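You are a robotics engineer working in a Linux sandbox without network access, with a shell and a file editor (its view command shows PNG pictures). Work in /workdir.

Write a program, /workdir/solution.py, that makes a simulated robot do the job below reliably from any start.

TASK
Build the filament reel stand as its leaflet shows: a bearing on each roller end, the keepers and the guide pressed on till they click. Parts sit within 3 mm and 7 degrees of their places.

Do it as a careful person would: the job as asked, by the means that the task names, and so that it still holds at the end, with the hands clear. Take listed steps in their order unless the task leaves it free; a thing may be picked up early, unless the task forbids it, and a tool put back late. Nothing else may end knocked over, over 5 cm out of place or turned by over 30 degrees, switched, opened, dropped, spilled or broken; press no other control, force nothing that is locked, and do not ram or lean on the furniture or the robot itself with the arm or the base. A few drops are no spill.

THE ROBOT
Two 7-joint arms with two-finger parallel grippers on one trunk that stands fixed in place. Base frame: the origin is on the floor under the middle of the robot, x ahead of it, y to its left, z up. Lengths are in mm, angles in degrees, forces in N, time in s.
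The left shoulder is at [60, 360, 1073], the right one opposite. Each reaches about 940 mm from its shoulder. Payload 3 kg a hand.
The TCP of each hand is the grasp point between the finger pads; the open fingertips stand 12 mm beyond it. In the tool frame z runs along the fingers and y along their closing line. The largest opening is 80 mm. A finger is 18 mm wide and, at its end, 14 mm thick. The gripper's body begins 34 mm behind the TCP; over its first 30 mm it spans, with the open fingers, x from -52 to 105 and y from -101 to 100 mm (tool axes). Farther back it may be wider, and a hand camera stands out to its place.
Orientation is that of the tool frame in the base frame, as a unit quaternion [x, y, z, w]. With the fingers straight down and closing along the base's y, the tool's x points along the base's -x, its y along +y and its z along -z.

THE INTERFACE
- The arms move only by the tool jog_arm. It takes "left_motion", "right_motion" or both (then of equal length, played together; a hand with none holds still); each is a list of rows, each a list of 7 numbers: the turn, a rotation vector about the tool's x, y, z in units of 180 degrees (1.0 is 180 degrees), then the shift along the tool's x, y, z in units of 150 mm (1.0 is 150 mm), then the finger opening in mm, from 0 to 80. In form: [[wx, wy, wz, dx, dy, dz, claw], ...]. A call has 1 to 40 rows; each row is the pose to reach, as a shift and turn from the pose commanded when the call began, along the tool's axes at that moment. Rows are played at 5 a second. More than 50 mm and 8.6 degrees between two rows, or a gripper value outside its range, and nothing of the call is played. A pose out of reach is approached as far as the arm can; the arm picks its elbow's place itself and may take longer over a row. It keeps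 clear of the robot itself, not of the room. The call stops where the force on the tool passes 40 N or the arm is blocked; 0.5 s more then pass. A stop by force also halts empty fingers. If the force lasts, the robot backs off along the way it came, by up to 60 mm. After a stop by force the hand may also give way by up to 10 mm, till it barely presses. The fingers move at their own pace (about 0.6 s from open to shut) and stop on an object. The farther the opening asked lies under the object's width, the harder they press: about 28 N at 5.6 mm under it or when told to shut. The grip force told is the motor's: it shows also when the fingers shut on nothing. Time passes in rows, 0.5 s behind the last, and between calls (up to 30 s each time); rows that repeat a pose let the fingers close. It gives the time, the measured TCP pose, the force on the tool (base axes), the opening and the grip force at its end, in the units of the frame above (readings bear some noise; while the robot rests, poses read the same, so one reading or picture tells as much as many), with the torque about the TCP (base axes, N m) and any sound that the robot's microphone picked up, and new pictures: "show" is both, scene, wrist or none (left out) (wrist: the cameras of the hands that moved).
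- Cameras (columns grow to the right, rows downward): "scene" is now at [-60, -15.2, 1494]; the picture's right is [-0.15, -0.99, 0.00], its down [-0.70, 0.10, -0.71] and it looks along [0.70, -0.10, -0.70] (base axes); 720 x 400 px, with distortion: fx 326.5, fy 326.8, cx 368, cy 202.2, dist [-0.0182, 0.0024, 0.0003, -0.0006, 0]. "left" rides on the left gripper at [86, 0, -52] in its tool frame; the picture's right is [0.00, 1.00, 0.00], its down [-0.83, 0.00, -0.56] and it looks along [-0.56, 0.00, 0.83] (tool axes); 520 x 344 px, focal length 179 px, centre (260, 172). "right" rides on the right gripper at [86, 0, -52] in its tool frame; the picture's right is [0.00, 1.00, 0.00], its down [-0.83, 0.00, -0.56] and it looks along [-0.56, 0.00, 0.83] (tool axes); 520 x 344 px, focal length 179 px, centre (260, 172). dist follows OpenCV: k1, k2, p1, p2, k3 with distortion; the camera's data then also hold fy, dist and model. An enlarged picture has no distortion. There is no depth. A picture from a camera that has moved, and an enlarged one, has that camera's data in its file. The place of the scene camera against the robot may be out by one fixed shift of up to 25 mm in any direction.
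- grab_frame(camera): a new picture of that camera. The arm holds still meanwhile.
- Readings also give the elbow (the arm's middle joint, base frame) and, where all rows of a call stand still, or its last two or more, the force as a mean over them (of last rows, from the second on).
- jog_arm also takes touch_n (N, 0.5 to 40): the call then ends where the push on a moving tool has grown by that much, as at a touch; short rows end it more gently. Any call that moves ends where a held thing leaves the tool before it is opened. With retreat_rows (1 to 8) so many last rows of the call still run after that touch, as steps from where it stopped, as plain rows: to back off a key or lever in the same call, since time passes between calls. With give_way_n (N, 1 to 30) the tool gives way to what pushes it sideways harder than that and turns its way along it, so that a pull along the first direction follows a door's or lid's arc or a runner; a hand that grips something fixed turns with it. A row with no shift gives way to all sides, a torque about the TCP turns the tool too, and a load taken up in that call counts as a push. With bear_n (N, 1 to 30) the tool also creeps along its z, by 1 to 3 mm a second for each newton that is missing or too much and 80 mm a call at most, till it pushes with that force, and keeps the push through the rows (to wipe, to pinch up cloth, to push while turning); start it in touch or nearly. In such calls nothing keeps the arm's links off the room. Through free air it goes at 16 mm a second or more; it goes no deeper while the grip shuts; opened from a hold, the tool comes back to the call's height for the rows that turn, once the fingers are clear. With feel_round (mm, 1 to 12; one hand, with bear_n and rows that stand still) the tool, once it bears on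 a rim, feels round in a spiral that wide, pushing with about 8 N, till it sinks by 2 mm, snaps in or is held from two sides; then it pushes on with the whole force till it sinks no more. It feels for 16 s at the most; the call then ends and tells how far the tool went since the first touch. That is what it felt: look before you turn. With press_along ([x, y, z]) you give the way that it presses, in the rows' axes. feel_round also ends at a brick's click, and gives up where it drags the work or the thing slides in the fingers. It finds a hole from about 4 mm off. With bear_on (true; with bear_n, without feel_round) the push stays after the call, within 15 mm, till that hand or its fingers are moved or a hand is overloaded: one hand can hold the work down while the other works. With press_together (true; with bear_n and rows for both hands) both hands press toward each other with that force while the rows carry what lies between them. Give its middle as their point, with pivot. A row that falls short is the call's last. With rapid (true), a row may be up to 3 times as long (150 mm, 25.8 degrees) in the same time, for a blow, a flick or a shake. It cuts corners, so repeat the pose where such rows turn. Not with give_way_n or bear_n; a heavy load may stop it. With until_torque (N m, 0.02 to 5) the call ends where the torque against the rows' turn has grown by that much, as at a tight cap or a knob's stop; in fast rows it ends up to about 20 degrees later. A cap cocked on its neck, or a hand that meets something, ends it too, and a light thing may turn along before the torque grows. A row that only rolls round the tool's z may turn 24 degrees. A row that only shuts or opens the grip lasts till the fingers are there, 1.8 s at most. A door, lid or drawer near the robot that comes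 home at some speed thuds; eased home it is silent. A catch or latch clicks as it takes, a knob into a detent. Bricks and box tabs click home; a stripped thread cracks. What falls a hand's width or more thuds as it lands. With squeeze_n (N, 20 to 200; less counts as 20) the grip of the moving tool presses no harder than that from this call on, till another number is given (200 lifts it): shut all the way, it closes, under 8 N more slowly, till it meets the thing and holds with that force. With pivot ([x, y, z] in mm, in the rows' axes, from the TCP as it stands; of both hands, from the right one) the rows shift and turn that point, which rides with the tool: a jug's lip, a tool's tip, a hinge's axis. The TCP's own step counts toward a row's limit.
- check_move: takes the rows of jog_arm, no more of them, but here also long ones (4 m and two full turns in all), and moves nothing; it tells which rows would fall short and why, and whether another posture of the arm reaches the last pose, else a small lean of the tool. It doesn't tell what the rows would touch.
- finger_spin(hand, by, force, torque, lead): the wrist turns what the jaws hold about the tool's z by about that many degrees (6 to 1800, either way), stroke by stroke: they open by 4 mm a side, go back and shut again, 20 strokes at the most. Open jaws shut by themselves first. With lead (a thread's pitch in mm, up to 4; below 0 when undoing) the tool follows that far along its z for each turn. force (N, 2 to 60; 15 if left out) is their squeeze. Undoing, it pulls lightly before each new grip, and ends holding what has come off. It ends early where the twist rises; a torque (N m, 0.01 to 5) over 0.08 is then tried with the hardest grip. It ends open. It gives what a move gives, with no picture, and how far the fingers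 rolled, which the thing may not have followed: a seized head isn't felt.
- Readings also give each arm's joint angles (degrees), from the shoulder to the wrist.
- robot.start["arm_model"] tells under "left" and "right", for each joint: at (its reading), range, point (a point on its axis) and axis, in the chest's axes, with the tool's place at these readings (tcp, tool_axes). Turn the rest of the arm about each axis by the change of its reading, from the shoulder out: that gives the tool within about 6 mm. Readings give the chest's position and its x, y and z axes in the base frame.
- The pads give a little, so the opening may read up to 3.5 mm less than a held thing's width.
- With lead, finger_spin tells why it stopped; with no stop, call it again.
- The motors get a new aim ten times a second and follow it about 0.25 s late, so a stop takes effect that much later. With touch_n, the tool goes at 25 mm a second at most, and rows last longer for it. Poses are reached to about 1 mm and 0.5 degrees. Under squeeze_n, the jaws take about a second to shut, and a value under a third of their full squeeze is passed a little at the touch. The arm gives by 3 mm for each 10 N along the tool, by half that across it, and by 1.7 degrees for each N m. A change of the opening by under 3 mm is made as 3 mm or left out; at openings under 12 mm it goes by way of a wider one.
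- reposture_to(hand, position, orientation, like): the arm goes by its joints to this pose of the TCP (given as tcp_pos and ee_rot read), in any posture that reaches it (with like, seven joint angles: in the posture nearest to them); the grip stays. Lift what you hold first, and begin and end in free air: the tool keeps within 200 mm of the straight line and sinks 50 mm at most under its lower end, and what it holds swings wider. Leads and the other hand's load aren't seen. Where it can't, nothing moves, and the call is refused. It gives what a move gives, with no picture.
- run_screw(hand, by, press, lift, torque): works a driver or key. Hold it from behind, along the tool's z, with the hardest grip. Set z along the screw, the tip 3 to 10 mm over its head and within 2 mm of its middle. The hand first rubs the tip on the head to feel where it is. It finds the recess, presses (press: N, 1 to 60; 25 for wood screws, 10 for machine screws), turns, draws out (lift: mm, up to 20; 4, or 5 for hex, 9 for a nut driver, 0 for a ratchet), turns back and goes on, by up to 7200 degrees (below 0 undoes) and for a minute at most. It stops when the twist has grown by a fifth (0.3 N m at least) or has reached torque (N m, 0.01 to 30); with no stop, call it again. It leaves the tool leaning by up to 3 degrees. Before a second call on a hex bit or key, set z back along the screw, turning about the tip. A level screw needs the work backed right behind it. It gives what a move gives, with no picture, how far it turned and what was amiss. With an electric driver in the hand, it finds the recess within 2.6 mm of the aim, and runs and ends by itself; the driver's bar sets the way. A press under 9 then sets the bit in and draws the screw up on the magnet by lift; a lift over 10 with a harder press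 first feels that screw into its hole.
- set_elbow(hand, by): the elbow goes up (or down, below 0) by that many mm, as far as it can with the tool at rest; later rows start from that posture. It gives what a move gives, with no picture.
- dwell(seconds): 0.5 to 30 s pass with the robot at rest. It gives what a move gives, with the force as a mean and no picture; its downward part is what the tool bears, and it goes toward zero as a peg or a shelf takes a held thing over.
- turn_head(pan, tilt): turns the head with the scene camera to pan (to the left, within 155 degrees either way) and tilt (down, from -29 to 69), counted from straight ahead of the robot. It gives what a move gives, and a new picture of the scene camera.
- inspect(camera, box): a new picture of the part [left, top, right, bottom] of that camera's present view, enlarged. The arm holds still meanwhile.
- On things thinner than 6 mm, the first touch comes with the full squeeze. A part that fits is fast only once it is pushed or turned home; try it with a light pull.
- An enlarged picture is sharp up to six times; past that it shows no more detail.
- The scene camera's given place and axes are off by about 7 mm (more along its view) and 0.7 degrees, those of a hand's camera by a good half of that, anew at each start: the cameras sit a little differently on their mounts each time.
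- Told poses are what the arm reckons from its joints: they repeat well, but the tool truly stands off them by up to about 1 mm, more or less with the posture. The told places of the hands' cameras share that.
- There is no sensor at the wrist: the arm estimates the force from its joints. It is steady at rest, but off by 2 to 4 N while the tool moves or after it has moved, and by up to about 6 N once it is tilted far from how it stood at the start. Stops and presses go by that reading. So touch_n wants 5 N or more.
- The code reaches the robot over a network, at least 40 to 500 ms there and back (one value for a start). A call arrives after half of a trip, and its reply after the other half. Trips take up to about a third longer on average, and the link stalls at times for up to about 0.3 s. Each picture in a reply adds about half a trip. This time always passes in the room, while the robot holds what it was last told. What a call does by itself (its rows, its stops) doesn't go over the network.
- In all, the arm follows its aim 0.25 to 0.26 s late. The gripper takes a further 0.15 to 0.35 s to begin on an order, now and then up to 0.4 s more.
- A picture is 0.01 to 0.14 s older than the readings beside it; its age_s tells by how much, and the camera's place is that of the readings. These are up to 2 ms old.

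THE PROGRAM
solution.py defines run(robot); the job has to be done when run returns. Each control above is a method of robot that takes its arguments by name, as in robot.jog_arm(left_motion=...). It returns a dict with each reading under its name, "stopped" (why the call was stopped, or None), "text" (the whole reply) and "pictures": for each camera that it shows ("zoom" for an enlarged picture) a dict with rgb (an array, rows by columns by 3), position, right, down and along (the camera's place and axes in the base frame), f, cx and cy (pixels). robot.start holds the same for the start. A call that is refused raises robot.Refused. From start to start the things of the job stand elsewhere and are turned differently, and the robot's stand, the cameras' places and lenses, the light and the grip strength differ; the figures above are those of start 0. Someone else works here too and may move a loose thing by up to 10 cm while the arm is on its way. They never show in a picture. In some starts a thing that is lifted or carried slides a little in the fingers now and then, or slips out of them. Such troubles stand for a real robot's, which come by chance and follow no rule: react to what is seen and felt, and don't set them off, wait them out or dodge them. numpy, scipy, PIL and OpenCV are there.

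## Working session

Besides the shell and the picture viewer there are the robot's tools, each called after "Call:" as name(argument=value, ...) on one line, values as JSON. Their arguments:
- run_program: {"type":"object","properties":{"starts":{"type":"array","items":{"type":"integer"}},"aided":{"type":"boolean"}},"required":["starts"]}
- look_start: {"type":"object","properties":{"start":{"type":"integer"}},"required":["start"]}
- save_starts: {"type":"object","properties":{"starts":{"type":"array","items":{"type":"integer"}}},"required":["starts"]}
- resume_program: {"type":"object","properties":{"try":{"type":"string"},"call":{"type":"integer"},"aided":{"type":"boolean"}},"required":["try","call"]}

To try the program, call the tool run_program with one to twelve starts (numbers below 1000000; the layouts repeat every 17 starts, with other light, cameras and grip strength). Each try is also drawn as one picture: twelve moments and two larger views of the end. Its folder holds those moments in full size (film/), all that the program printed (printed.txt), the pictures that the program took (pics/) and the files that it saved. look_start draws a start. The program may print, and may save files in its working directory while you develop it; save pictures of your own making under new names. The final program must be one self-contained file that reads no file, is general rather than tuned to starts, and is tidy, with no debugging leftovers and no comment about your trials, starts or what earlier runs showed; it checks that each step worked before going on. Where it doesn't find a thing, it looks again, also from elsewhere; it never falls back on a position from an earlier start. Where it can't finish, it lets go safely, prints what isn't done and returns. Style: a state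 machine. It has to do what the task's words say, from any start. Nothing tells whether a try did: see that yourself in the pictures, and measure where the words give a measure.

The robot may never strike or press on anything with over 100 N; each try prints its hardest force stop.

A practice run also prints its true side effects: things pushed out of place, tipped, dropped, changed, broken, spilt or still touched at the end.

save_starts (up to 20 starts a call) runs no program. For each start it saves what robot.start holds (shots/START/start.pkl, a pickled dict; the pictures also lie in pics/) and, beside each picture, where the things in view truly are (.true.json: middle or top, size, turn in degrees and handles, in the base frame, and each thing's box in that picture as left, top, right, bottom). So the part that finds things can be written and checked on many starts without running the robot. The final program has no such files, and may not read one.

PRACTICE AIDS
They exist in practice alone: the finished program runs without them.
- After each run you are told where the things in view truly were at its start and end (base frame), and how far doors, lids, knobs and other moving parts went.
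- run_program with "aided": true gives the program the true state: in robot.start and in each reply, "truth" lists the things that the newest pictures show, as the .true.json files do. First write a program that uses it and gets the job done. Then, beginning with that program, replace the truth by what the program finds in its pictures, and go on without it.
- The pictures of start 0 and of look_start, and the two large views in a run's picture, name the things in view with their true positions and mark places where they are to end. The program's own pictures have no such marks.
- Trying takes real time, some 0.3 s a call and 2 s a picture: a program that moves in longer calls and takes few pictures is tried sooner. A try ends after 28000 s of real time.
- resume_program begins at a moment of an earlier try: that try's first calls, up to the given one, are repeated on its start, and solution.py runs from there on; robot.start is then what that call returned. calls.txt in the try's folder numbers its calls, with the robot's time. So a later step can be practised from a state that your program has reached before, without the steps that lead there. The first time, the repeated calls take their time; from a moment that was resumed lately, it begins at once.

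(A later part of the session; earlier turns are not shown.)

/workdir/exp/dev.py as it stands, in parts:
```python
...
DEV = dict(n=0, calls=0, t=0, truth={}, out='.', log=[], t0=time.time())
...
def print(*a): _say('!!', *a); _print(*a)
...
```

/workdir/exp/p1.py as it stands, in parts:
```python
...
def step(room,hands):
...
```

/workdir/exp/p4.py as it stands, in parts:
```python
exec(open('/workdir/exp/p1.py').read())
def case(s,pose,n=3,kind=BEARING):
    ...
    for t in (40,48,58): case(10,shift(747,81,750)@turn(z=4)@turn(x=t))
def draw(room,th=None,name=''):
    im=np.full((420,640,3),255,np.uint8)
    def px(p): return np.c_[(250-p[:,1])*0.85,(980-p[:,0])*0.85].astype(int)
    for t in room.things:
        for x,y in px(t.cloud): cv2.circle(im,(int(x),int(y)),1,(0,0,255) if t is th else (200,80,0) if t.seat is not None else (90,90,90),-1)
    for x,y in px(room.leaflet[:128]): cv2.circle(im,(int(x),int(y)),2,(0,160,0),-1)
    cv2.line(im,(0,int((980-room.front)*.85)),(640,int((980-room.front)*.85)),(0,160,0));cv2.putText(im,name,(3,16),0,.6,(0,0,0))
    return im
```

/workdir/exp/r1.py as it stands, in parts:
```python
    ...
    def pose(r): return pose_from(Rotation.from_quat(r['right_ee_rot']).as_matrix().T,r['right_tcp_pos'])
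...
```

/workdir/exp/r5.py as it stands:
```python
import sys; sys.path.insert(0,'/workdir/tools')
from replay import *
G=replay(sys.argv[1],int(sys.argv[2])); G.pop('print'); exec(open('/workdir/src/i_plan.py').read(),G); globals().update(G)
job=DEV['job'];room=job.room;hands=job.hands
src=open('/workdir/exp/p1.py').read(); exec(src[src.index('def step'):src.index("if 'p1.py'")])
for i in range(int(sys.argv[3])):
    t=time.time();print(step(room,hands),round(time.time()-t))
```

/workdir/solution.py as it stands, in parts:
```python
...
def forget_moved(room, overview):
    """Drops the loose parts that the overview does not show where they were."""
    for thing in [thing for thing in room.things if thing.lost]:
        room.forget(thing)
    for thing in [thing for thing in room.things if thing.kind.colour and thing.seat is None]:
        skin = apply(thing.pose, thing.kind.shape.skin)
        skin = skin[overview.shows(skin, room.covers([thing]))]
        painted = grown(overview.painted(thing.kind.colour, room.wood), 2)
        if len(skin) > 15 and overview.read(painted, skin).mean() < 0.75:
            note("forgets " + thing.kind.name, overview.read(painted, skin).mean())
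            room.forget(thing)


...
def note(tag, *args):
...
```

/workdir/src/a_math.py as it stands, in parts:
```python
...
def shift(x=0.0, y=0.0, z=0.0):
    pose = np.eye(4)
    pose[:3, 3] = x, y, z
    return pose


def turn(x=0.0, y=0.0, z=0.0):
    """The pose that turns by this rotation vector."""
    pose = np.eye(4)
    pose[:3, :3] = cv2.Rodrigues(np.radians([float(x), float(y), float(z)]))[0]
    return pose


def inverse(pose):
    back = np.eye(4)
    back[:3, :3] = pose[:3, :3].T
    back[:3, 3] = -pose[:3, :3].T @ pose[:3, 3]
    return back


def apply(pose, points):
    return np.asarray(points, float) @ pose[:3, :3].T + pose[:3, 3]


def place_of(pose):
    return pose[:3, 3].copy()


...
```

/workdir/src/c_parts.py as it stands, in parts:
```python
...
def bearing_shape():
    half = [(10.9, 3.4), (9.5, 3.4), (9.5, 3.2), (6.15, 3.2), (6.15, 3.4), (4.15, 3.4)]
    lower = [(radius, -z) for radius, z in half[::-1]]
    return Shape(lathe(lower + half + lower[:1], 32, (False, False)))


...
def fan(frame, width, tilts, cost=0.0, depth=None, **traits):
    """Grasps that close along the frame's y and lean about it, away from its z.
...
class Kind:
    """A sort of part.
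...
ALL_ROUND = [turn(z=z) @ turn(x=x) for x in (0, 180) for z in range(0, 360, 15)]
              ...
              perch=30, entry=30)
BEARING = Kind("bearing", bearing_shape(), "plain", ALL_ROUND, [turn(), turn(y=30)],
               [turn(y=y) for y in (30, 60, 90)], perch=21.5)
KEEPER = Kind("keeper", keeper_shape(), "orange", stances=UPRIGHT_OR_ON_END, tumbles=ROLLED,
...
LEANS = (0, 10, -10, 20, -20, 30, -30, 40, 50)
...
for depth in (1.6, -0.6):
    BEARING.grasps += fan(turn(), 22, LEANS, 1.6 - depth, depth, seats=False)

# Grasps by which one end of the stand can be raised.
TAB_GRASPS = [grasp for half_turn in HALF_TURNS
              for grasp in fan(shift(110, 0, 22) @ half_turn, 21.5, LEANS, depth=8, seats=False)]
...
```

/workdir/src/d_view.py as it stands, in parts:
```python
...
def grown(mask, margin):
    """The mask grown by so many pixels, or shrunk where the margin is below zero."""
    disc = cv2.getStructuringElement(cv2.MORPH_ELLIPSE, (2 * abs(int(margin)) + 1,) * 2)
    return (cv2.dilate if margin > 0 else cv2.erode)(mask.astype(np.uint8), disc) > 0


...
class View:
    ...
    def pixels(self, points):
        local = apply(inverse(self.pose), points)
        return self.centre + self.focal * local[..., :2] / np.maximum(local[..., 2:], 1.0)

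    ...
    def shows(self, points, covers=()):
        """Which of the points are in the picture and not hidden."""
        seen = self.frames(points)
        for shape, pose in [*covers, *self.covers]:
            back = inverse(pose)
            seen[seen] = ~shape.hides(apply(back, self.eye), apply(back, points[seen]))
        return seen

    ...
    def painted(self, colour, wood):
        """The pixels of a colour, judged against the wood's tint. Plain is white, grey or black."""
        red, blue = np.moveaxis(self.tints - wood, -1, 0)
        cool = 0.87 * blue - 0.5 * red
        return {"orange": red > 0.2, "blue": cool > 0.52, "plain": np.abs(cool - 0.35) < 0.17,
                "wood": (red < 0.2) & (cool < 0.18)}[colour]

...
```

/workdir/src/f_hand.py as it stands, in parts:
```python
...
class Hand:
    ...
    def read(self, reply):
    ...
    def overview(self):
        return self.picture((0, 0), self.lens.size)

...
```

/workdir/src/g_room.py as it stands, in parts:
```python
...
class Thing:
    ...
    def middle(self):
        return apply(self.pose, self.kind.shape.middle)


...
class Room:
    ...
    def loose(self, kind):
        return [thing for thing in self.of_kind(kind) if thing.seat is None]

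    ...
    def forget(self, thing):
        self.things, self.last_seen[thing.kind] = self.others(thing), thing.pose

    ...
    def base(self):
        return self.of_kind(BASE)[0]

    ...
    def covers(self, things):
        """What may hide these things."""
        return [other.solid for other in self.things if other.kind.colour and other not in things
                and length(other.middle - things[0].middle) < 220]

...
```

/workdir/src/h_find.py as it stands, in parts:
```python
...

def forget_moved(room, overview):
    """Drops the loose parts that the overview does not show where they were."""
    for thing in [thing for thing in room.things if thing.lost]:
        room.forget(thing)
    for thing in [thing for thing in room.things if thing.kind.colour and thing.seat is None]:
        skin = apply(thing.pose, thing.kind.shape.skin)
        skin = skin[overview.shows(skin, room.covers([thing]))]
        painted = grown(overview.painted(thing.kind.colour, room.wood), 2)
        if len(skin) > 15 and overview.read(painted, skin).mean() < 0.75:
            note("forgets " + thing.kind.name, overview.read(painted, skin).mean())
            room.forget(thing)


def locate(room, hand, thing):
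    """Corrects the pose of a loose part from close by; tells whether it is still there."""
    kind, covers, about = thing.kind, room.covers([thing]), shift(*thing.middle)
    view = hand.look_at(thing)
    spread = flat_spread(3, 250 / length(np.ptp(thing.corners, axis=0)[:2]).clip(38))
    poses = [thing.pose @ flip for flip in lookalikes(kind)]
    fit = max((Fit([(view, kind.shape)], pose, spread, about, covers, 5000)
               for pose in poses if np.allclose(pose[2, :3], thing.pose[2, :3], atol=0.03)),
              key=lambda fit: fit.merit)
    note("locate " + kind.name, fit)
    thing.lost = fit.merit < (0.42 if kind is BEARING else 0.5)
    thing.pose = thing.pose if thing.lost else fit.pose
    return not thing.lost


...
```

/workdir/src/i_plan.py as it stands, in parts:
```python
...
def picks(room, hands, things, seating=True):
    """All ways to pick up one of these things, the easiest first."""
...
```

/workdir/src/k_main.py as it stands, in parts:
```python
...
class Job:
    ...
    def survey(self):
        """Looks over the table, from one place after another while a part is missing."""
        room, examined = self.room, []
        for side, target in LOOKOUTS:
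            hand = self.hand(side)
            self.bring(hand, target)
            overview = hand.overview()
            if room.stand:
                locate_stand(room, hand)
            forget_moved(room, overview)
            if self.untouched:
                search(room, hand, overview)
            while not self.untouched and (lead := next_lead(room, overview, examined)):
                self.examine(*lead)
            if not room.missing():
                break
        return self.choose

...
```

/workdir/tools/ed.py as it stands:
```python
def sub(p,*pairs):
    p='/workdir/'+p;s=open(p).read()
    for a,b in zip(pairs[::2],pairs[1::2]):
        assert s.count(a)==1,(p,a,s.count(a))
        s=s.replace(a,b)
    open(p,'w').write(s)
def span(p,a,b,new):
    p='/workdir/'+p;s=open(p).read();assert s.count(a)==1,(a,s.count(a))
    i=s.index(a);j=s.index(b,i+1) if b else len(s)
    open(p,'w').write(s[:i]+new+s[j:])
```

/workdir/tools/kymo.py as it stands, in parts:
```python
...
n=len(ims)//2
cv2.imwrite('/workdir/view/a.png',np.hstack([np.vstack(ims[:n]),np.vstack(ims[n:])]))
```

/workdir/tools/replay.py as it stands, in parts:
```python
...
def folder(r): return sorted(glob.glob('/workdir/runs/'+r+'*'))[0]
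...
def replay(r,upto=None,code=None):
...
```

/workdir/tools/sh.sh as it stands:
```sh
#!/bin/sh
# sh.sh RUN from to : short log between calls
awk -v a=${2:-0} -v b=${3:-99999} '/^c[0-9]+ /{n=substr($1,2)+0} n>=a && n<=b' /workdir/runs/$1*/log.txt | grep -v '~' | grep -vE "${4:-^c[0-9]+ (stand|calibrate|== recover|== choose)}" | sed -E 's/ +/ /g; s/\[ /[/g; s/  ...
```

```bash
cd /workdir && cat tools/ed.py tools/b.sh; cat exp/p1.py; python - <<'E'
import sys; sys.path.insert(0,'tools')
from ed import *
sub('src/c_parts.py','''BEARING = Kind("bearing", bearing_shape(), "plain", ALL_ROUND, [turn(), turn(y=30)],
''','''BEARING = Kind("bearing", bearing_shape(), "plain", ALL_ROUND, [turn(y=y) for y in (0, 30, 60)],
''','''    BEARING.grasps += fan(turn(), 22, LEANS, 1.6 - depth, depth, seats=False)
''','''    BEARING.grasps += fan(turn(), 22, LEANS, 1.6 - depth, depth, seats=False)
BEARING.grasps += fan(turn(y=90), 22, LEANS, 1, 4, seats=False)
BEARING.grasps += fan(turn(x=90), 6.8, LEANS, 1, -4, seats=False)
''')
E
tools/b.sh exp/dev.py; cat > exp/p6.py <<'E'
exec(open('/workdir/exp/p4.py').read())
for s,x,y in ((16,608,-26),(5,659,-240),(6,634,-21)):
    for yaw in (0,90):
        case(s,shift(x,y,751)@turn(z=yaw)@turn(y=90))
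E
timeout 560 python exp/p6.py
```

```text
def sub(p,*pairs):
    p='/workdir/'+p;s=open(p).read()
    for a,b in zip(pairs[::2],pairs[1::2]):
        assert s.count(a)==1,(p,a,s.count(a))
        s=s.replace(a,b)
    open(p,'w').write(s)
def span(p,a,b,new):
    p='/workdir/'+p;s=open(p).read();assert s.count(a)==1,(a,s.count(a))
    i=s.index(a);j=s.index(b,i+1) if b else len(s)
    open(p,'w').write(s[:i]+new+s[j:])
#!/bin/sh
cd /workdir; cat src/*.py "$@" > solution.py; python -m py_compile solution.py
exec(open('/workdir/exp/lib.py').read())
class R: pass
def setup(s):
    r=R();r.start=pickle.load(open(f'/workdir/shots/{s}/start.pkl','rb'))
    hands=[Hand(r,'right'),Hand(r,'left')]
    p=r.start['pictures']['right'];h=hands[0]
    g=Shape([f for lo,hi in [*finger_boxes(81)+[(-4,-4,-4),(4,4,4)],((-24,-103,-50),(24,103,-33))] for f in block(*zip(lo,hi))])
    v=View(p,campose(p),[(g,h.pose)]);room=Room(v,v)
    room.front,room.right=520,(-625 if s==5 else -525);vars(room).update(pickle.load(open('/workdir/exp/rooms.pkl','rb')).get(s,{}))
    room.things=[Thing(*true_pose(t)) for t in layout_things(s) if true_pose(t)[0] and 'board' not in t['name']];room.place_boards()
    room.base.seat=turn()
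    return room,hands
def step(room,hands):
    kind,seats=room.next_step();parts=room.loose(kind)
    plan=next(filter(None,plans_for(room,hands,parts,seats)),None)
    if not plan: return f' STUCK {kind.name}'
    tag=f'{plan.hand.side[0].upper()}{angle_between(plan.tool[:3,2],-UP):.0f}/{plan.cost:.0f}'
    if plan.seat is not None:
        plan.thing.seat=plan.seat;room.move_stand(room.base.pose);return f' {kind.name[:2]}'+tag
    if plan.spot is not None:
        plan.thing.pose=plan.spot
        if kind is KEEPER and plan.spot[2,2]>.9 and plan.spot[2,3]<755: plan.thing.pose=KEEPER.lying(plan.spot@turn(x=30))
        return f' SET{tag}{plan.thing.middle.round().astype(int)}'
    if plan.thing in parts:
        out=f' RAKE{tag}{step_between(plan.thing.pose,plan.path[-1])[:2].round().astype(int)}';plan.thing.pose=plan.path[-1];return out
    out=f' DRAG{step_between(room.base.pose,plan.path[-1])[[0,1,5]].round().astype(int)}';caught=[t for t in room.things if room.is_in_window(t)]
    if plan.grasp in TAB_GRASPS: out=out.replace('DRAG','LIFT')
    else:
        for t in caught: t.pose=plan.path[-1]@inverse(room.base.pose)@t.pose
    room.move_stand(plan.path[-1]);return out
if 'p1.py' in sys.argv[0]:
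  for s in map(int,sys.argv[1:]):
    room,hands=setup(s)
    out=f'{s} ({room.back.min():.0f}):';t0=time.time()
    for it in range(25):
        if not room.next_step()[0]: break
        out+=step(room,hands)
        if 'STUCK' in out: break
    print(out,f'{time.time()-t0:.0f}s',flush=True)
16 [608. -26. 751.] back+0: SETR0/8[ 670 -220  751] DRAG[ 0 72  0] SETR40/4[ 670 -195  743] DRAG[   0  -36 -180] beR50/5 25s
16 [608. -26. 751.] back+0: SETL10/5[670  30 751] SETR20/5[ 670 -220  743] DRAG[   0    0 -180] beR50/5 19s
5 [ 659. -240.  751.] back+0: SETR20/6[590 -70 751] DRAG[ 22 -72   0] SETL0/7[ 670 -145  751] DRAG[  0 -72   0] SETR30/4[ 710 -170  743] DRAG[-22  72   0] beR50/6 27s
5 [ 659. -240.  751.] back+0: STUCK bearing 9s
6 [634. -21. 751.] back+0: SETR0/8[ 670 -220  751] DRAG[91 63 12] SETR40/4[ 650 -145  743] DRAG[-22 -18 -15] beR50/7 26s
6 [634. -21. 751.] back+0: RAKEL0/1[26 15] SETR0/9[ 670 -220  751] DRAG[91 63 12] SETR40/4[ 650 -145  743] DRAG[-22 -18 -15] beR50/7 29s
```

```bash
cd /workdir && cat tools/res.py tools/lg.sh; ls runs | tail -12; grep -n "no bearing is found" runs/050_start152/log.txt runs/050_start158/log.txt runs/050_start159/log.txt runs/050_start160/log.txt| head -20; cat exp/dev.py
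```

```text
"""usage: res.py RUN CALL [extra.py] : builds a dev solution.py that goes on from the state that begins after this call."""
import sys,pickle,io,base64,zlib,subprocess,re
sys.path.insert(0,'/workdir/tools')
from replay import replay
run,call=sys.argv[1],int(sys.argv[2])
G=replay(run,call);job=G['DEV']['job']
state=[l for l in G['DEV']['log'] if re.match(r'c\d+ == ',l)][-1].split()
print(state[:6])
seats={id(s):(i,j) for i,(k,ss) in enumerate(G['STEPS']) for j,s in enumerate(ss)}
class P(pickle.Pickler):
    def persistent_id(s,o):
        if isinstance(o,G['Kind']): return ('g',o.name.upper().replace(' ','_'))
        if isinstance(o,type) and G.get(o.__name__) is o and o.__module__=='__main__': return ('g',o.__name__)
        if id(o) in seats: return ('s',seats[id(o)])
        if isinstance(o,G['Taped']): return ('r',0)
        if isinstance(o,G['View']): return ('v',(o.focal,o.centre))
        if o is job.troubles: return ('t',0)
f=io.BytesIO();P(f).dump(job)
open('/tmp/state.py','w').write(f"\nSTATE = {state[2]!r}, {base64.b85encode(zlib.compress(f.getvalue()))!r}\n")
subprocess.run(['/workdir/tools/b.sh','exp/dev.py','/tmp/state.py',*sys.argv[3:]])
#!/bin/sh
# lg.sh RUN before after [max]
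grep -v '~' /workdir/runs/$1/log.txt | grep -B$2 -A$3 -m${4:-1} '!! Set' | sed -E 's/ +/ /g; s/\[ /[/g; s/ m[0-9.]+ / /; s/( -?0\.){3,} ?\]/]/' | cut -c1-140
049_start149
049_start150
050_start152
050_start153
050_start154
050_start155
050_start156
050_start157
050_start158
050_start159
050_start160
050_start161
runs/050_start152/log.txt:334:!! Setback: no bearing is found that can be fitted
runs/050_start152/log.txt:350:!! Setback: no bearing is found that can be fitted
runs/050_start152/log.txt:366:!! Setback: no bearing is found that can be fitted
runs/050_start158/log.txt:494:!! Setback: no bearing is found that can be fitted
runs/050_start158/log.txt:592:!! Setback: no bearing is found that can be fitted
runs/050_start158/log.txt:698:!! Setback: no bearing is found that can be fitted
runs/050_start159/log.txt:259:!! Setback: no bearing is found that can be fitted
runs/050_start159/log.txt:326:!! Setback: no bearing is found that can be fitted
runs/050_start159/log.txt:353:!! Setback: no bearing is found that can be fitted
runs/050_start160/log.txt:322:!! Setback: no bearing is found that can be fitted
runs/050_start160/log.txt:374:!! Setback: no bearing is found that can be fitted
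runs/050_start160/log.txt:427:!! Setback: no bearing is found that can be fitted


# ---- development only
import pickle, time, os, zlib, traceback
np.set_printoptions(precision=2, suppress=True, linewidth=200)
DEV = dict(n=0, calls=0, t=0, truth={}, out='.', log=[], t0=time.time())
def _say(*a): DEV['log'].append(' '.join(map(str, a)))
def _overlay(view, outlines, pose, text):
    im = (255 * (cv2.cvtColor(view.rgb, cv2.COLOR_RGB2BGR) / 255.) ** .75).astype(np.uint8)
    for o in outlines:
        for x, y in o.drawn(pose)[0].round().astype(int):
            if 0 <= x < 519 and 0 <= y < 343: im[y, x] = (0, 255, 0); im[y + 1, x] = (0, 255, 0)
    cv2.putText(im, text, (3, 14), 0, 0.5, (0, 255, 255), 1)
    return im
def note(tag, *args):
    words = []
    for a in args:
        if isinstance(a, (Fit, View)):
            DEV['n'] += 1; n = DEV['n']
            if isinstance(a, View):
                cv2.imwrite(f"{DEV['out']}/o{n:03d}.jpg", _overlay(a, [], None, f'{n} {tag}')); words.append(f'#{n}'); continue
            d = inverse(a.frame) @ a.pose @ inverse(a.guess) @ a.frame
            words.append(f'#{n} s{a.score:.2f} m{a.merit:.2f} at{place_of(a.pose).round(1)} d{np.r_[place_of(d), turn_of(d)].round(2)}')
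            if a.outlines: cv2.imwrite(f"{DEV['out']}/o{n:03d}.jpg", _overlay(a.outlines[-1].view, a.outlines[-1:], a.pose, f'{n} {tag} {a.score:.2f}'))
            if 'keep' in DEV: DEV['keep'][n] = a
        elif isinstance(a, Hand):
            if a.load:
                for x in ((-55, 55) if a.load.thing.kind is KEEPER else (0,)):
                    note(tag + ' view', a.look(apply(a.load.thing.pose, box_corners((x - 14, -8, -14), (x + 14, 12, 8)))))
        elif isinstance(a, Job):
            DEV['job'] = a; p = a.plan
            if tag[3:] in ('take', 'drag', 'rake'):
                T = p.tool
                words.append(f"{p.thing.kind.name} {p.hand.side} at{place_of(T).round()} lean{angle_between(T[:3,2],-UP):.0f} cost{p.cost:.1f}" + (f' seat{place_of(p.seat)}' if p.seat is not None else f' to{step_between(np.eye(4),p.path[-1] if p.path else p.spot).round()}' if p.path or p.spot is not None else ''))
            words.append(f"t{DEV['t']:.0f}")
        else: words.append(str(np.round(a, 2)) if not isinstance(a, (str, bool)) else str(a))
    _say(f"c{DEV['calls']}", tag, *words)
class Taped:
    def __init__(s, robot): s.robot, s.start, s.Refused, s.tape = robot, robot.start, robot.Refused, [robot.start]
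    def __getattr__(s, name):
        def call(**kw):
            DEV['calls'] += 1
            try: r = getattr(s.robot, name)(**kw)
            except s.Refused as e: s.tape.append((name, kw, str(e))); raise
            small = dict(r, pictures={k: dict(p, rgb=cv2.imencode('.png', p['rgb'])[1]) for k, p in r.get('pictures', {}).items()})
            s.tape.append((name, kw, small)); DEV['t'] = r.get('t', DEV['t'])
            for l in r.get('text', '').splitlines():
                if l.startswith('heard'): _say(f"c{DEV['calls']}", '   ', l)
            if r.get('stopped') and 'touch_n' not in kw: _say(f"c{DEV['calls']}", '    STOP', r['stopped'])
            return r
        return call
_print = print
def print(*a): _say('!!', *a); _print(*a)
STATE = None
def go_on(job): job.run()
def restore(robot):
    import io, base64
    class U(pickle.Unpickler):
        def persistent_load(s, p):
            t, v = p
            if t == 'v': return View(dict(rgb=np.zeros((344, 520, 3), np.uint8), f=v[0], cx=v[1][0] + .5, cy=v[1][1] + .5), np.eye(4))
            return globals()[v] if t == 'g' else STEPS[v[0]][1][v[1]] if t == 's' else robot if t == 'r' else (Setback, robot.Refused)
    job = U(io.BytesIO(zlib.decompress(base64.b85decode(STATE[1])))).load()
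    job.start = getattr(job, STATE[0]); job.setbacks = 0
    return job
def run(robot):
    taped = Taped(robot)
    try: go_on(restore(taped) if STATE else Job(taped))
    except Exception: print(traceback.format_exc()[-900:])
    _print(f"real {time.time()-DEV['t0']:.0f}s cpu {time.process_time():.0f}s")
    pickle.dump(taped.tape, open('tape.pkl', 'wb')); open('log.txt', 'w').write('\n'.join(DEV['log']) + '\n')
```

```bash
cd /workdir && for r in 152:334 158:494 159:259 160:322; do s=${r%:*}; n=${r#*:}; echo "-- $s"; head -$n runs/050_start$s/log.txt | grep '== ' | tail -3; done; python tools/res.py 050_start152 403
```

```text
-- 152
c378 == choose t736
c378 == drag cheek right at[ 719. -127.  783.] lean0 cost0.0 to[ 698. -204.  740.    0.    0.  180.] t736
c391 == choose t768
-- 158
c365 == drag base right at[ 633. -121.  768.] lean20 cost2.6 to[ 786. -330.  740.    0.   -0.   15.] t508
c380 == survey t547
c459 == choose t661
-- 159
c257 == choose t424
c257 == drag cheek right at[ 662. -150.  784.] lean0 cost0.0 to[ 676. -204.  740.    0.    0.  180.] t424
c272 == choose t472
-- 160
c332 == take bearing right at[611.  51. 758.] lean50 cost6.7 seat[-55.   50.4  33.6] t512
c345 == fit t532
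c366 == choose t564
['c403', '==', 'recover', 't794']Traceback (most recent call last):
  File "/workdir/tools/res.py", line 18, in <module>
    f=io.BytesIO();P(f).dump(job)
                   ~~~~~~~~~^^^^^
AttributeError: Can't get local object 'go_on.<locals>.fit_'
```

```bash
cd /workdir && python - <<'E'
import sys; sys.path.insert(0,'tools')
from ed import *
sub('tools/res.py','f=io.BytesIO()','''vars(job).pop('fit',0)
for h in job.hands: vars(h).pop('swing',0)
f=io.BytesIO()''')
E
python tools/res.py 050_start152 391
```

```text
['c391', '==', 'recover', 't768']
```

Call:
resume_program(try="050_start152", call=391)

```text
start 152: the program ran to its end; ended at 1178 s after 220 calls; force stops 0; side effects: none; picture: runs/051_start152/film.png
truly, at the start (base frame, mm): reel stand base middle [672.0, -109.0, 751.0], turned 118.0 degrees; side cheek middle [857.0, -114.0, 764.0], turned -96.0 degrees; side cheek middle [653.0, -258.0, 764.0], turned 0.0 degrees; reel roller middle [767.0, 168.0, 770.0], turned -104.0 degrees; black-sealed bearing middle [604.0, 205.0, 761.0], turned -104.0 degrees; black-sealed bearing middle [589.0, 143.0, 761.0], turned -104.0 degrees; reel roller middle [750.0, 100.0, 770.0], turned -104.0 degrees; black-sealed bearing middle [657.0, 192.0, 761.0], turned -104.0 degrees; black-sealed bearing middle [642.0, 130.0, 761.0], turned -104.0 degrees; guide post middle [850.0, -358.0, 767.0], turned 4.0 degrees; bearing keeper middle [664.0, -346.0, 761.0], turned 12.0 degrees; bearing keeper middle [675.0, -393.0, 761.0], turned 12.0 degrees; filament guide middle [906.0, -317.0, 754.0], turned 97.0 degrees; keeper board middle [670.0, -371.0, 750.0], turned -78.0 degrees; roller parts board middle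 [698.0, 149.0, 752.0], turned -104.0 degrees
truly, at the end (base frame, mm): reel stand base middle [682.0, -203.0, 751.0], turned 180.0 degrees; side cheek middle [699.0, -155.0, 771.0], turned 0.0 degrees; side cheek middle [699.0, -252.0, 771.0], turned 180.0 degrees; reel roller middle [754.0, -205.0, 774.0], turned 180.0 degrees; black-sealed bearing middle [754.0, -153.0, 773.0], turned 0.0 degrees; black-sealed bearing middle [754.0, -254.0, 773.0], turned 0.0 degrees; reel roller middle [644.0, -204.0, 774.0], turned 180.0 degrees; black-sealed bearing middle [644.0, -153.0, 773.0], turned 0.0 degrees; black-sealed bearing middle [644.0, -254.0, 773.0], turned -180.0 degrees; guide post middle [593.0, -203.0, 775.0], turned -90.0 degrees; bearing keeper middle [699.0, -253.0, 789.0], turned 180.0 degrees; bearing keeper middle [699.0, -154.0, 789.0], turned 0.0 degrees; filament guide middle [593.0, -203.0, 808.0], turned 180.0 degrees
The stand is built.
real 1685s cpu 17s
```

```bash
cd /workdir; tools/sh.sh 051_start152 1 60; for c in 158:459 159:272; do timeout 250 python exp/r5.py 050_start${c%:*} ${c#*:} 3 & done; wait
```

```text
c3 == survey t773
c12 spot bearing 1.58 0.77 [608 -26.03 750] [-1. -0.04 -0.01]
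c12 == take bearing right at[599. -28. 767.] lean0 cost6.9 to[670. -95. 751. 47. 47. -81.] t786
c16 locate bearing #12 s0.83 at[608 -26.7 750] d[-0.06 -0.65 0.05 -0. 0. 0.33]
c20 closed 6.2
c20 == set_down t806
c24 load bearing #13 s0.89 at[668 -97.4 794] d[-1.17 0.28 2.65 -0.09 -1.09 0.05]
c27 stood -0.43
c30 == review t825
c36 spot bearing 1.63 0.71 [671 -84.77 743 ] [-0.02 0.01 1. ]
c36 == take bearing right at[669. -83. 758.] lean50 cost9.1 seat[-55. -50.4 33.6] t834
c39 locate bearing #24 s0.64 at[672 -86. 743] d[0.6 -1.22 -0.01 0. -0. -0.34]
c42 felt 0.93
c45 locate bearing #25 s0.65 at[672 -85.4 743] d[0.83 0.54 0.01 -0. 0. 0.03]
c47 closed 20.3
c48 == fit t856
c53 load bearing #26 s0.80 at[752 -130 847] d[-0.54 -0.08]
c55 load bearing #28 s0.77 at[753 -140 789] d[0.31 -0.2]
c55 pin #29 s0.88 at[753 -153. 773] d[-0.05 0.12 0.04]
c57 load bearing #30 s0.70 at[754 -142 773] d[-0.42 0.37]
c57 pin #31 s0.83 at[753 -152 773] d[0.07 0.25 0.05]
c59 load bearing #32 s0.71 at[753 -150 774] d[-0.02 -0.02]
c59 pin #33 s0.99 at[753 -152 774. ] d[0.38 -0.54 0.02]
c59 miss 0.0 [0.2 0.12 2.55] [0.58 -0.42 2.58]
 STUCK bearing 0
 STUCK bearing 0
 STUCK bearing 0
 STUCK bearing 18
 STUCK bearing 16
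 STUCK bearing 15
```

```bash
cd /workdir && grep '!!' runs/050_start153/log.txt runs/050_start155/log.txt runs/050_start161/log.txt runs/050_start157/log.txt -n | cut -c1-150
```

```text
runs/050_start153/log.txt:165:!! Setback: (test drop bearing 0.82)
runs/050_start153/log.txt:208:!! Setback: (test drop bearing 0.53)
runs/050_start153/log.txt:354:!! Setback: (test drop bearing window)
runs/050_start153/log.txt:430:!! Setback: the fingers did not close well on the base
runs/050_start153/log.txt:496:!! Setback: the fingers met something on their way down
runs/050_start153/log.txt:560:!! Setback: the fingers met something on their way down
runs/050_start153/log.txt:696:!! Setback: the fingers met something on their way down
runs/050_start153/log.txt:788:!! Setback: the fingers met something on their way down
runs/050_start153/log.txt:979:!! The stand is built.
runs/050_start155/log.txt:164:!! Setback: (test drop bearing 0.91)
runs/050_start155/log.txt:206:!! Setback: (test drop bearing 0.13)
runs/050_start155/log.txt:255:!! Setback: (test drop bearing window)
runs/050_start155/log.txt:392:!! Setback: (test drop post window)
runs/050_start155/log.txt:483:!! Setback: the post does not go home
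runs/050_start155/log.txt:498:!! Setback: the post does not go home
runs/050_start155/log.txt:517:!! Setback: (test drop guide window)
runs/050_start155/log.txt:587:!! The stand is built.
runs/050_start161/log.txt:123:!! Setback: the cheek left the right hand
runs/050_start161/log.txt:187:!! Setback: (test drop bearing 0.26)
runs/050_start161/log.txt:228:!! Setback: (test drop bearing 0.94)
runs/050_start161/log.txt:288:!! Setback: (test drop bearing 0.37)
runs/050_start161/log.txt:306:!! Setback: the fingers did not close well on the bearing
runs/050_start161/log.txt:330:!! Setback: the bearing left the right hand
runs/050_start161/log.txt:453:!! Setback: (test drop post window)
runs/050_start161/log.txt:473:!! Setback: the base has slid in the right hand
runs/050_start161/log.txt:544:!! Setback: the post does not go home
runs/050_start161/log.txt:559:!! Setback: the post does not go home
runs/050_start161/log.txt:574:!! Setback: the post does not go home
runs/050_start161/log.txt:589:!! Setback: the post does not go home
runs/050_start161/log.txt:637:!! The stand is built.
runs/050_start157/log.txt:163:!! Setback: (test drop bearing 0.49)
runs/050_start157/log.txt:196:!! Setback: the bearing does not sit in its place
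runs/050_start157/log.txt:220:!! Setback: (test drop bearing 0.69)
runs/050_start157/log.txt:262:!! Setback: (test drop bearing 0.19)
runs/050_start157/log.txt:344:!! Setback: the fingers did not close well on the bearing
runs/050_start157/log.txt:422:!! Setback: the keeper does not go home
runs/050_start157/log.txt:443:!! Setback: the right arm has no posture for its goal
runs/050_start157/log.txt:460:!! Setback: (test drop guide window)
runs/050_start157/log.txt:511:!! The stand is built.
```

```bash
cd /workdir && cat tools/replay.py; cat > exp/r6.py <<'E'
import sys; sys.path.insert(0,'/workdir/tools')
from replay import *
G=replay(sys.argv[1],int(sys.argv[2])); G.pop('print'); globals().update(G)
job=DEV['job'];room=job.room;hands=job.hands
src=open('/workdir/exp/p4.py').read(); exec(src[src.index('def draw'):])
for t in room.loose(BEARING): print(t.middle.round(),t.pose[:3,2].round(2),len(picks(room,hands,[t],False)), place_of(inverse(room.base.pose)@t.pose).round(1))
cv2.imwrite(f'/workdir/view/{sys.argv[1]}.png',draw(room,(room.loose(BEARING)+[None])[0]))
E
for c in 158:459 159:272; do timeout 250 python exp/r6.py 050_start${c%:*} ${c#*:} & done; wait; grep -n "spot bearing\|forgets" runs/050_start158/log.txt | grep -v '~' | awk '$4>1.2 || /forgets/' | cut -c1-120
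```

```text
import pickle,glob,cv2,os,sys
def folder(r): return sorted(glob.glob('/workdir/runs/'+r+'*'))[0]
class Stop(BaseException): pass
class Fake:
    class Refused(Exception): pass
    def __init__(s,tape,upto): s.start=tape[0];s.tape=tape;s.i=0;s.upto=upto or len(tape)-1
    def __getattr__(s,name):
        def call(**kw):
            s.i+=1
            if s.i>s.upto: raise Stop
            n,k,r=s.tape[s.i]
            if n!=name: print('diverged at',s.i,n,name);raise Stop
            if isinstance(r,str): raise s.Refused(r)
            return dict(r,pictures={k:dict(p,rgb=cv2.imdecode(p['rgb'],1)) for k,p in r['pictures'].items()})
        return call
def replay(r,upto=None,code=None):
    d=folder(r);G={'__name__':'__main__'}
    exec(compile(open(code or d+'/solution.py').read(),code or d+'/solution.py','exec'),G)
    os.makedirs('/tmp/rp',exist_ok=True);G['DEV'].update(keep={},out='/tmp/rp');G['_print']=lambda *a:0
    F=G['Fit'];init=F.__init__
    def wrapped(s,sights,guess,spread,frame=None,covers=(),*a,**k): s.dev=sights[-1][1],covers;s.sights=list(sights);init(s,sights,guess,spread,frame,covers,*a,**k)
    F.__init__=wrapped
    taped=G['Taped'](Fake(pickle.load(open(d+'/tape.pkl','rb')),upto))
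    try: G.get('go_on',G['Job'].run)(G['restore'](taped) if G.get('STATE') else G['Job'](taped))
    except Stop: pass
    return G
[ 941. -157.  743.] [0. 0. 1.] 0 [-264.6  -49.6    3.8]
[634. -20. 751.] [ 0.04  1.   -0.  ] 0 [  44.2 -183.6   11.2]
74:c19 spot bearing 1.8 0.89 [659.96 -34.52 761.49] [-0. -0.  1.]
98:c22 spot bearing 1.75 0.85 [707.78  -7.83 761.49] [-0. -0.  1.]
101:c23 spot bearing 1.74 0.83 [628.74  21.3  761.49] [-0. -0.  1.]
104:c24 spot bearing 1.77 0.85 [676.58  47.98 761.49] [-0. -0.  1.]
217:c187 forgets post 0.39
277:c266 spot bearing 1.47 0.67 [ 659.55 -239.74  750.08] [-0.99  0.11  0.02]
342:c317 forgets post 0.19
402:c388 spot bearing 1.65 0.82 [ 659.29 -240.25  750.52] [-1.    0.07  0.01]
465:c428 forgets bearing 0.73
478:c445 forgets post 0.25
508:c469 spot bearing 1.54 0.77 [ 659.23 -239.86  750.79] [-1.   -0.02 -0.01]
583:c523 forgets post 0.42
590:c540 forgets bearing 0.62
606:c550 spot bearing 1.6 0.8 [ 658.87 -239.23  751.42] [-1.   -0.02  0.01]
681:c607 forgets post 0.5
696:c621 forgets bearing 0.56
712:c631 spot bearing 1.5 0.68 [ 658.75 -239.35  751.35] [-1.    0.06  0.05]
787:c684 forgets post 0.65
811:c698 forgets bearing 0.54
```

```bash
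cd /workdir && cat > exp/r7.py <<'E'
import sys; sys.path.insert(0,'/workdir/tools')
from replay import *
ims=[]
d=folder('050_start158');src=open(d+'/solution.py').read()
src=src.replace('''            note("forgets "''','''            DEV.setdefault('f',[]).append((overview,thing,skin,painted))
            note("forgets "''')
open('/tmp/s158.py','w').write(src)
G=replay('050_start158',446,'/tmp/s158.py'); G.pop('print'); globals().update(G)
for v,t,skin,p in DEV['f']:
    px=v.pixels(skin);c=px.mean(0).astype(int);print(t.kind.name,t.middle.round(),c,v.eye.round())
    im=cv2.cvtColor(v.rgb,cv2.COLOR_RGB2BGR);im=cv2.copyMakeBorder(im,30,30,30,30,0);m=cv2.copyMakeBorder(p.astype(np.uint8)*255,30,30,30,30,0)
    a=cv2.resize(im[c[1]:c[1]+60,c[0]:c[0]+60],None,fx=5,fy=5,interpolation=0);b=cv2.resize(m[c[1]:c[1]+60,c[0]:c[0]+60],None,fx=5,fy=5,interpolation=0)
    b=cv2.cvtColor(b,cv2.COLOR_GRAY2BGR)
    for x,y in ((px-c+30.5)*5).astype(int): cv2.circle(b,(int(x),int(y)),1,(0,0,255),-1)
    ims.append(np.vstack([a,b]))
cv2.imwrite('/workdir/view/a.png',np.hstack(ims))
E
timeout 500 python exp/r7.py; grep -n "def painted" -A32 src/d_view.py
```

```text
post [ 826. -124.  767.] [215   8] [ 773. -164. 1039.]
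post [ 828. -122.  767.] [214   7] [ 773. -165. 1040.]
bearing [ 659. -240.  751.] [280 165] [ 701. -415. 1029.]
post [ 827. -122.  767.] [213   8] [ 773. -164. 1039.]
106:    def painted(self, colour, wood):
107-        """The pixels of a colour, judged against the wood's tint. Plain is white, grey or black."""
108-        red, blue = np.moveaxis(self.tints - wood, -1, 0)
109-        cool = 0.87 * blue - 0.5 * red
110-        return {"orange": red > 0.2, "blue": cool > 0.52, "plain": np.abs(cool - 0.35) < 0.17,
111-                "wood": (red < 0.2) & (cool < 0.18)}[colour]
112-
113-    def read(self, image, points):
114-        """The values of an image of this view's size where these points lie."""
115-        pixels = np.clip(self.pixels(points) + 0.5, 0, self.size - 1).astype(int)
116-        return image[pixels[..., 1], pixels[..., 0]]
117-
118-
119-class Outline:
120-    """The edge points of a shape that a view should show, in the shape's own frame."""
121-
122-    def __init__(self, view, shape, pose, covers, count):
123-        self.view = view
124-        points, ways = shape.edge_points(apply(inverse(pose), view.eye), 2.5 / view.focal)
125-        inside = np.flatnonzero(view.frames(apply(pose, points)))
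126-        tried = inside[::max(1, len(inside) // (2 * count))]
127-        seen = tried[view.shows(apply(pose, points[tried]), [(shape, pose), *covers])]
128-        self.pixel_length = 2.5 * len(seen) * len(inside) / max(1, len(tried))
129-        self.points, self.ways = points[seen], ways[seen]
130-        self.sectors = sectors(self.drawn(pose)[1]).round().astype(int) % 8
131-        self.weights = np.bincount(self.sectors, minlength=8)[self.sectors] ** -0.5
132-        self.weights /= max(self.weights.sum(), 1e-9)
133-
134-    def drawn(self, pose):
135-        pixels = self.view.pixels(apply(pose, self.points))
136-        run = unit(self.view.pixels(apply(pose, self.points + 0.1 * self.ways)) - pixels)
137-        return pixels, run[:, ::-1] * (-1, 1)
138-
```

View /workdir/view/a.png

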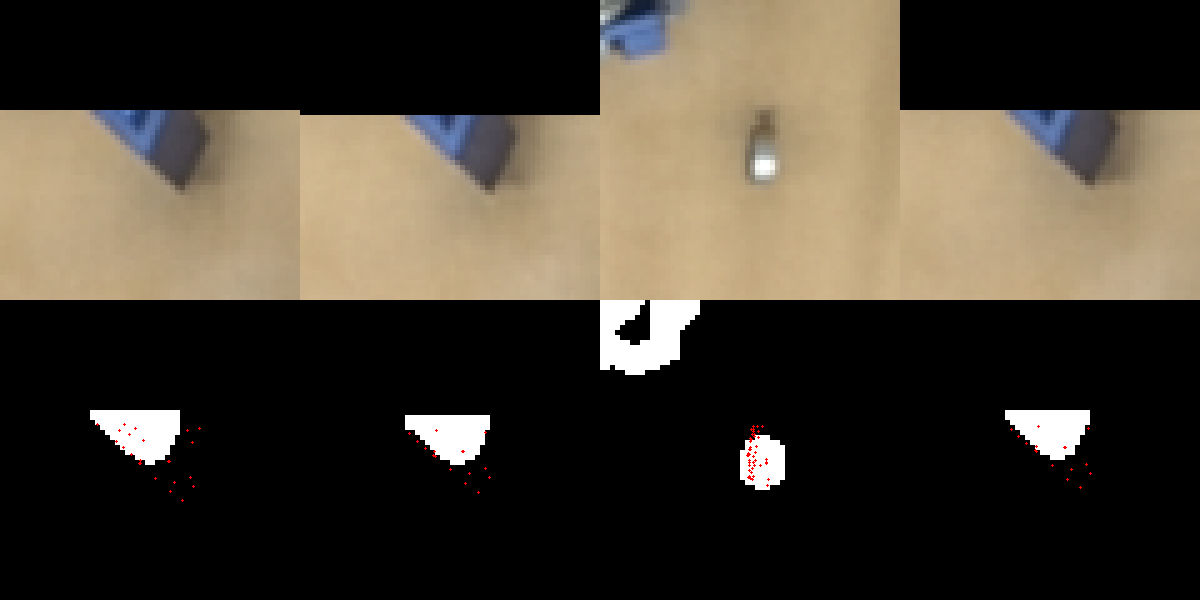

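```bash
cd /workdir && python - <<'E'
import sys; sys.path.insert(0,'tools')
from ed import *
span('src/h_find.py','def forget_moved','def locate(','''def forget_moved(room, overview, things):
    """Drops those of these things that are lost, or in whose place the overview shows wood."""
    covered = grown(~overview.painted("wood", room.wood), 2)
    for thing in [thing for thing in room.things if thing.lost]:
        room.forget(thing)
    for thing in [t for t in things if t in room.things and t.kind.colour and t.seat is None]:
        skin = apply(thing.pose, thing.kind.shape.skin)
        skin = skin[overview.shows(skin, room.covers([thing]))]
        if len(skin) > 15 and overview.read(covered, skin).mean() < 0.75:
            note("forgets " + thing.kind.name, overview.read(covered, skin).mean())
            room.forget(thing)


''')
sub('src/h_find.py','"""Drops those of these things that are lost, or in whose place the overview shows wood."""','"""Drops what is lost, and those of these things in whose place the overview shows wood."""')
sub('src/k_main.py','room, examined = self.room, []','room, known, examined = self.room, list(self.room.things), []','forget_moved(room, overview)','forget_moved(room, overview, known)')
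E
cat > exp/r6.py <<'E'
import sys; sys.path.insert(0,'/workdir/tools')
from replay import *
G=replay(sys.argv[1],int(sys.argv[2])); G.pop('print'); exec(open('/workdir/src/i_plan.py').read(),G); globals().update(G)
job=DEV['job'];room=job.room;hands=job.hands
BEARING.grasps += fan(turn(y=90), 22, LEANS, 1, 4, seats=False)
BEARING.grasps += fan(turn(x=90), 6.8, LEANS, 1, -4, seats=False)
BEARING.stances.append(turn(y=60))
src=open('/workdir/exp/p1.py').read(); exec(src[src.index('def step'):src.index("if 'p1.py'")])
for t in room.loose(BEARING): print(t.middle.round(),t.pose[:3,2].round(2),len(picks(room,hands,[t],False)), place_of(inverse(room.base.pose)@t.pose).round(1))
print(step(room,hands))
E
for c in 158:469 159:272; do timeout 250 python exp/r6.py 050_start${c%:*} ${c#*:} & done; wait; grep -h "forgets" runs/04[28]*/log.txt runs/050*/log.txt runs/038*/log.txt| cut -d' ' -f3- | sort | uniq -c | awk '{printf "%s %s(%s); ",$2,$3,$1}'
```

```text
[ 941. -157.  743.] [0. 0. 1.] 0 [-264.6  -49.6    3.8]
[634. -20. 751.] [ 0.04  1.   -0.  ] 33 [  44.2 -183.6   11.2]
 SETR0/7[670 -95 751]
[ 659. -240.  751.] [ 1.   -0.05 -0.  ] 29 [-98.5 120.3  10.9]
 SETR0/7[ 670 -120  751]
bearing 0.0(4); bearing 0.54(1); bearing 0.56(1); bearing 0.62(1); bearing 0.73(1); post 0.19(1); post 0.25(1); post 0.39(1); post 0.42(1); post 0.5(1); post 0.58(1); post 0.65(1); 
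```

```bash
cd /workdir && sed -n '415,432p;485,497p;550,561p' runs/050_start153/log.txt | grep -v '~' | sed -E 's/ +/ /g' | cut -c1-140; echo; sed -n '440,516p' runs/050_start155/log.txt | grep -v '~' | sed -E 's/ +/ /g' | cut -c1-140
```

```text
c465 spot bearing 1.27 0.49 [ 567.52 -132.07 762.52] [-0.95 -0.02 -0.31]
c469 stand #293 s0.72 m0.72 at[ 674.1 -151.5 739.9] d[-0.81 -1.24 -0.13 -0.01 0.03 -0.07]
c474 spot bearing 0 0
c474 == choose t760
c474 == drag base right at[ 564. -149. 766.] lean0 cost0.0 to[764. -24. 740. 0. -0. 180.] t760
c479 stand #294 s0.77 m0.77 at[ 674.3 -150.3 740.1] d[ 0.17 1.27 0.05 -0.02 -0.02 -0.12]
c484 closed 28.2
!! Setback: the fingers did not close well on the base
c484 == recover t822
c489 == survey t870
c524 spot bearing 1.0 0.25 [696.51 167.97 753.27] [-1. -0.05 0.08]
c528 spot bearing 0 0
c531 stand #342 s0.68 m0.68 at[ 673.3 -152.7 740. ] d[ 0.29 0.32 -0.04 0.01 0.01 0.09]
c535 spot bearing 0 0
c540 stand #343 s0.77 m0.76 at[ 674.2 -153.9 739.8] d[ 0.84 -1.16 -0.19 -0.08 -0.05 -0.09]
c543 stand #344 s0.70 m0.69 at[ 674.7 -152.6 739.9] d[ 0.56 1.32 -0.12 -0.01 -0.02 -0.04]
c548 stand #345 s0.72 m0.72 at[ 673.9 -153.8 739.9] d[-0.84 -1.17 -0.12 0.01 0.06 -0.02]
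c553 spot bearing 0 0
c553 == choose t966
c553 == drag base right at[ 564. -152. 766.] lean0 cost0.0 to[764. -24. 740. 0. -0. 180.] t966
c558 stand #346 s0.76 m0.76 at[ 673.6 -153. 740.3] d[-0.23 0.77 0.27 0.03 -0. 0.1 ]
!! Setback: the fingers met something on their way down
c561 == recover t985
c600 spot bearing 0.97 0.29 [692.92 164.52 750.28] [-0.99 -0. -0.12]
c605 stand #394 s0.68 m0.68 at[ 673.3 -152.8 739.9] d[ 0.37 0.37 -0.06 0.01 0.01 -0.04]
c609 spot bearing 0 0
c615 stand #395 s0.79 m0.78 at[ 674.2 -153.7 739.8] d[ 0.81 -0.94 -0.22 -0.08 -0.05 0.06]
c618 stand #396 s0.74 m0.74 at[ 674.5 -152.7 739.9] d[ 0.38 1.05 -0.05 -0. 0.01 0.03]
c623 stand #397 s0.70 m0.70 at[ 674.2 -153.7 739.8] d[-0.29 -1.06 -0.17 0.02 0.04 -0.08]
c623 == choose t1084
c623 == drag base right at[ 564. -152. 766.] lean0 cost0.0 to[764. -24. 740. 0. -0. 180.] t1084
c627 stand #398 s0.79 m0.79 at[ 674.2 -152.9 740.1] d[-0.02 0.87 0.07 -0.01 -0.01 -0.1 ]
!! Setback: the fingers met something on their way down
c630 == recover t1104

c560 spot post 1.76 0.82 [671.98 -19.6 746.35] [-0.01 -1. 0. ]
c560 == choose t843
c560 == take post left at[661. -15. 757.] lean30 cost6.6 to[670. -70. 740. 0. 0. 90.] t843
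c562 locate post #282 s0.71 m0.71 at[696.5 -28.8 747. ] d[-0.62 0.7 -0.02 -0. -0.01 0.22]
c566 closed 13.1
c566 == set_down t859
c572 load post #283 s0.77 m0.77 at[671.8 -73.4 784.7] d[-1.46 0.02 1.21 0.09 4.05 0.05]
c575 stood -0.82
c578 == review t879
c584 spot post 1.76 0.82 [668.37 -69.79 767.5 ] [ 0. -0. 1.]
c584 == choose t886
c584 == take post right at[668. -70. 781.] lean0 cost0.2 seat[106. 0. 8.] t886
c589 locate post #295 s0.71 m0.71 at[667. -69.5 740. ] d[-1.37 0.33 -0.04 0. 0.04 -0.34]
c593 closed 13.3
c593 == fit t903
c596 load post #296 s0.79 m0.78 at[ 781.6 -186.7 817.2] d[-1.76 0.18 2.71 -0.43 1.65 -3.28]
c596 stand #297 s0.75 m0.75 at[ 675.3 -185.5 739.8] d[-0.64 -0.22 -0.2 -0.03 -0.03 -0.13]
c598 load post #298 s0.78 m0.78 at[ 780.8 -186.2 774.9] d[-0.14 0.01 0.18 -0.03 0. 0.05]
c598 stand #299 s0.71 m0.71 at[ 675.4 -185.5 739.8] d[ 0.09 0.22 -0.18 -0.01 -0.03 0.1 ]
c600 touch 11.48 803.13
c603 touch 10.48 802.13
c606 touch 13.18 804.83
c609 touch 13.08 804.73
c612 touch 13.18 804.83
c615 touch 10.88 802.53
c618 touch 13.28 804.93
!! Setback: the post does not go home
c619 == recover t936
c620 == take post right at[ 785. -187. 864.] lean2 cost0.2 seat[106. 0. 8.] t938
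c620 == fit t938
c623 load post #300 s0.77 m0.77 at[ 780.8 -185.8 820.3] d[-0.07 -0.05 -0.04 0.03 -0.21 0.01]
c623 stand #301 s0.69 m0.68 at[ 675.5 -185.7 739.8] d[ 0.2 -0.16 -0.25 0.01 -0. 0.23]
c625 load post #302 s0.77 m0.77 at[ 782. -186.4 774.4] d[-0.01 0.01 0.07 0.02 0.19 0.01]
c625 stand #303 s0.76 m0.75 at[ 675.6 -185.6 739.5] d[ 0.03 0.09 -0.38 -0.03 -0.06 -0.04]
c627 touch 13.02 804.51
c630 touch 11.02 802.51
c633 touch 13.02 804.51
c636 touch 12.02 803.51
c639 touch 12.02 803.51
c642 touch 10.72 802.21
c645 touch 13.02 804.51
!! Setback: the post does not go home
c646 == recover t969
c647 == take post right at[ 786. -187. 864.] lean1 cost0.2 seat[106. 0. 8.] t971
c647 == fit t971
c652 load post #304 s0.84 m0.84 at[ 783. -185.9 820.7] d[-0.52 0.07 0.15 0. -0.09 -0.01]
c652 stand #305 s0.74 m0.74 at[ 676.3 -185.6 740.2] d[ 0.74 0.12 0.25 0. -0.03 -0.1 ]
c654 load post #306 s0.80 m0.80 at[ 782.2 -186. 774.8] d[ 0.39 -0.06 -0.11 -0.03 0.36 0.05]
c654 stand #307 s0.70 m0.70 at[ 676.5 -185.4 740. ] d[ 0.23 0.17 -0.06 0. 0.02 -0.01]
c656 touch 10.22 802.07
c659 touch 11.42 803.27
c662 touch 1.02 792.87
c663 pressed 790.87 False
c668 stand #308 s0.66 m0.65 at[ 676.3 -185.5 740.2] d[0.02 0.09 0.08 0.05 0.07 0.03]
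c668 sits post #309 s0.71 m0.70 at[ 782.5 -185.5 747.9] d[ 0.27 0.44 -0.18 0.43 0.29 -0.98]
c668 == choose t1002
c668 == take guide right at[ 767. -337. 754.] lean0 cost2.4 seat[106. 0. 54.] t1002
c671 locate guide #310 s0.92 m0.92 at[ 766.5 -336.6 740. ] d[-0.97 0.53 -0.01 0. 0.03 -0.17]
c675 closed 17.7
c675 == fit t1013
```

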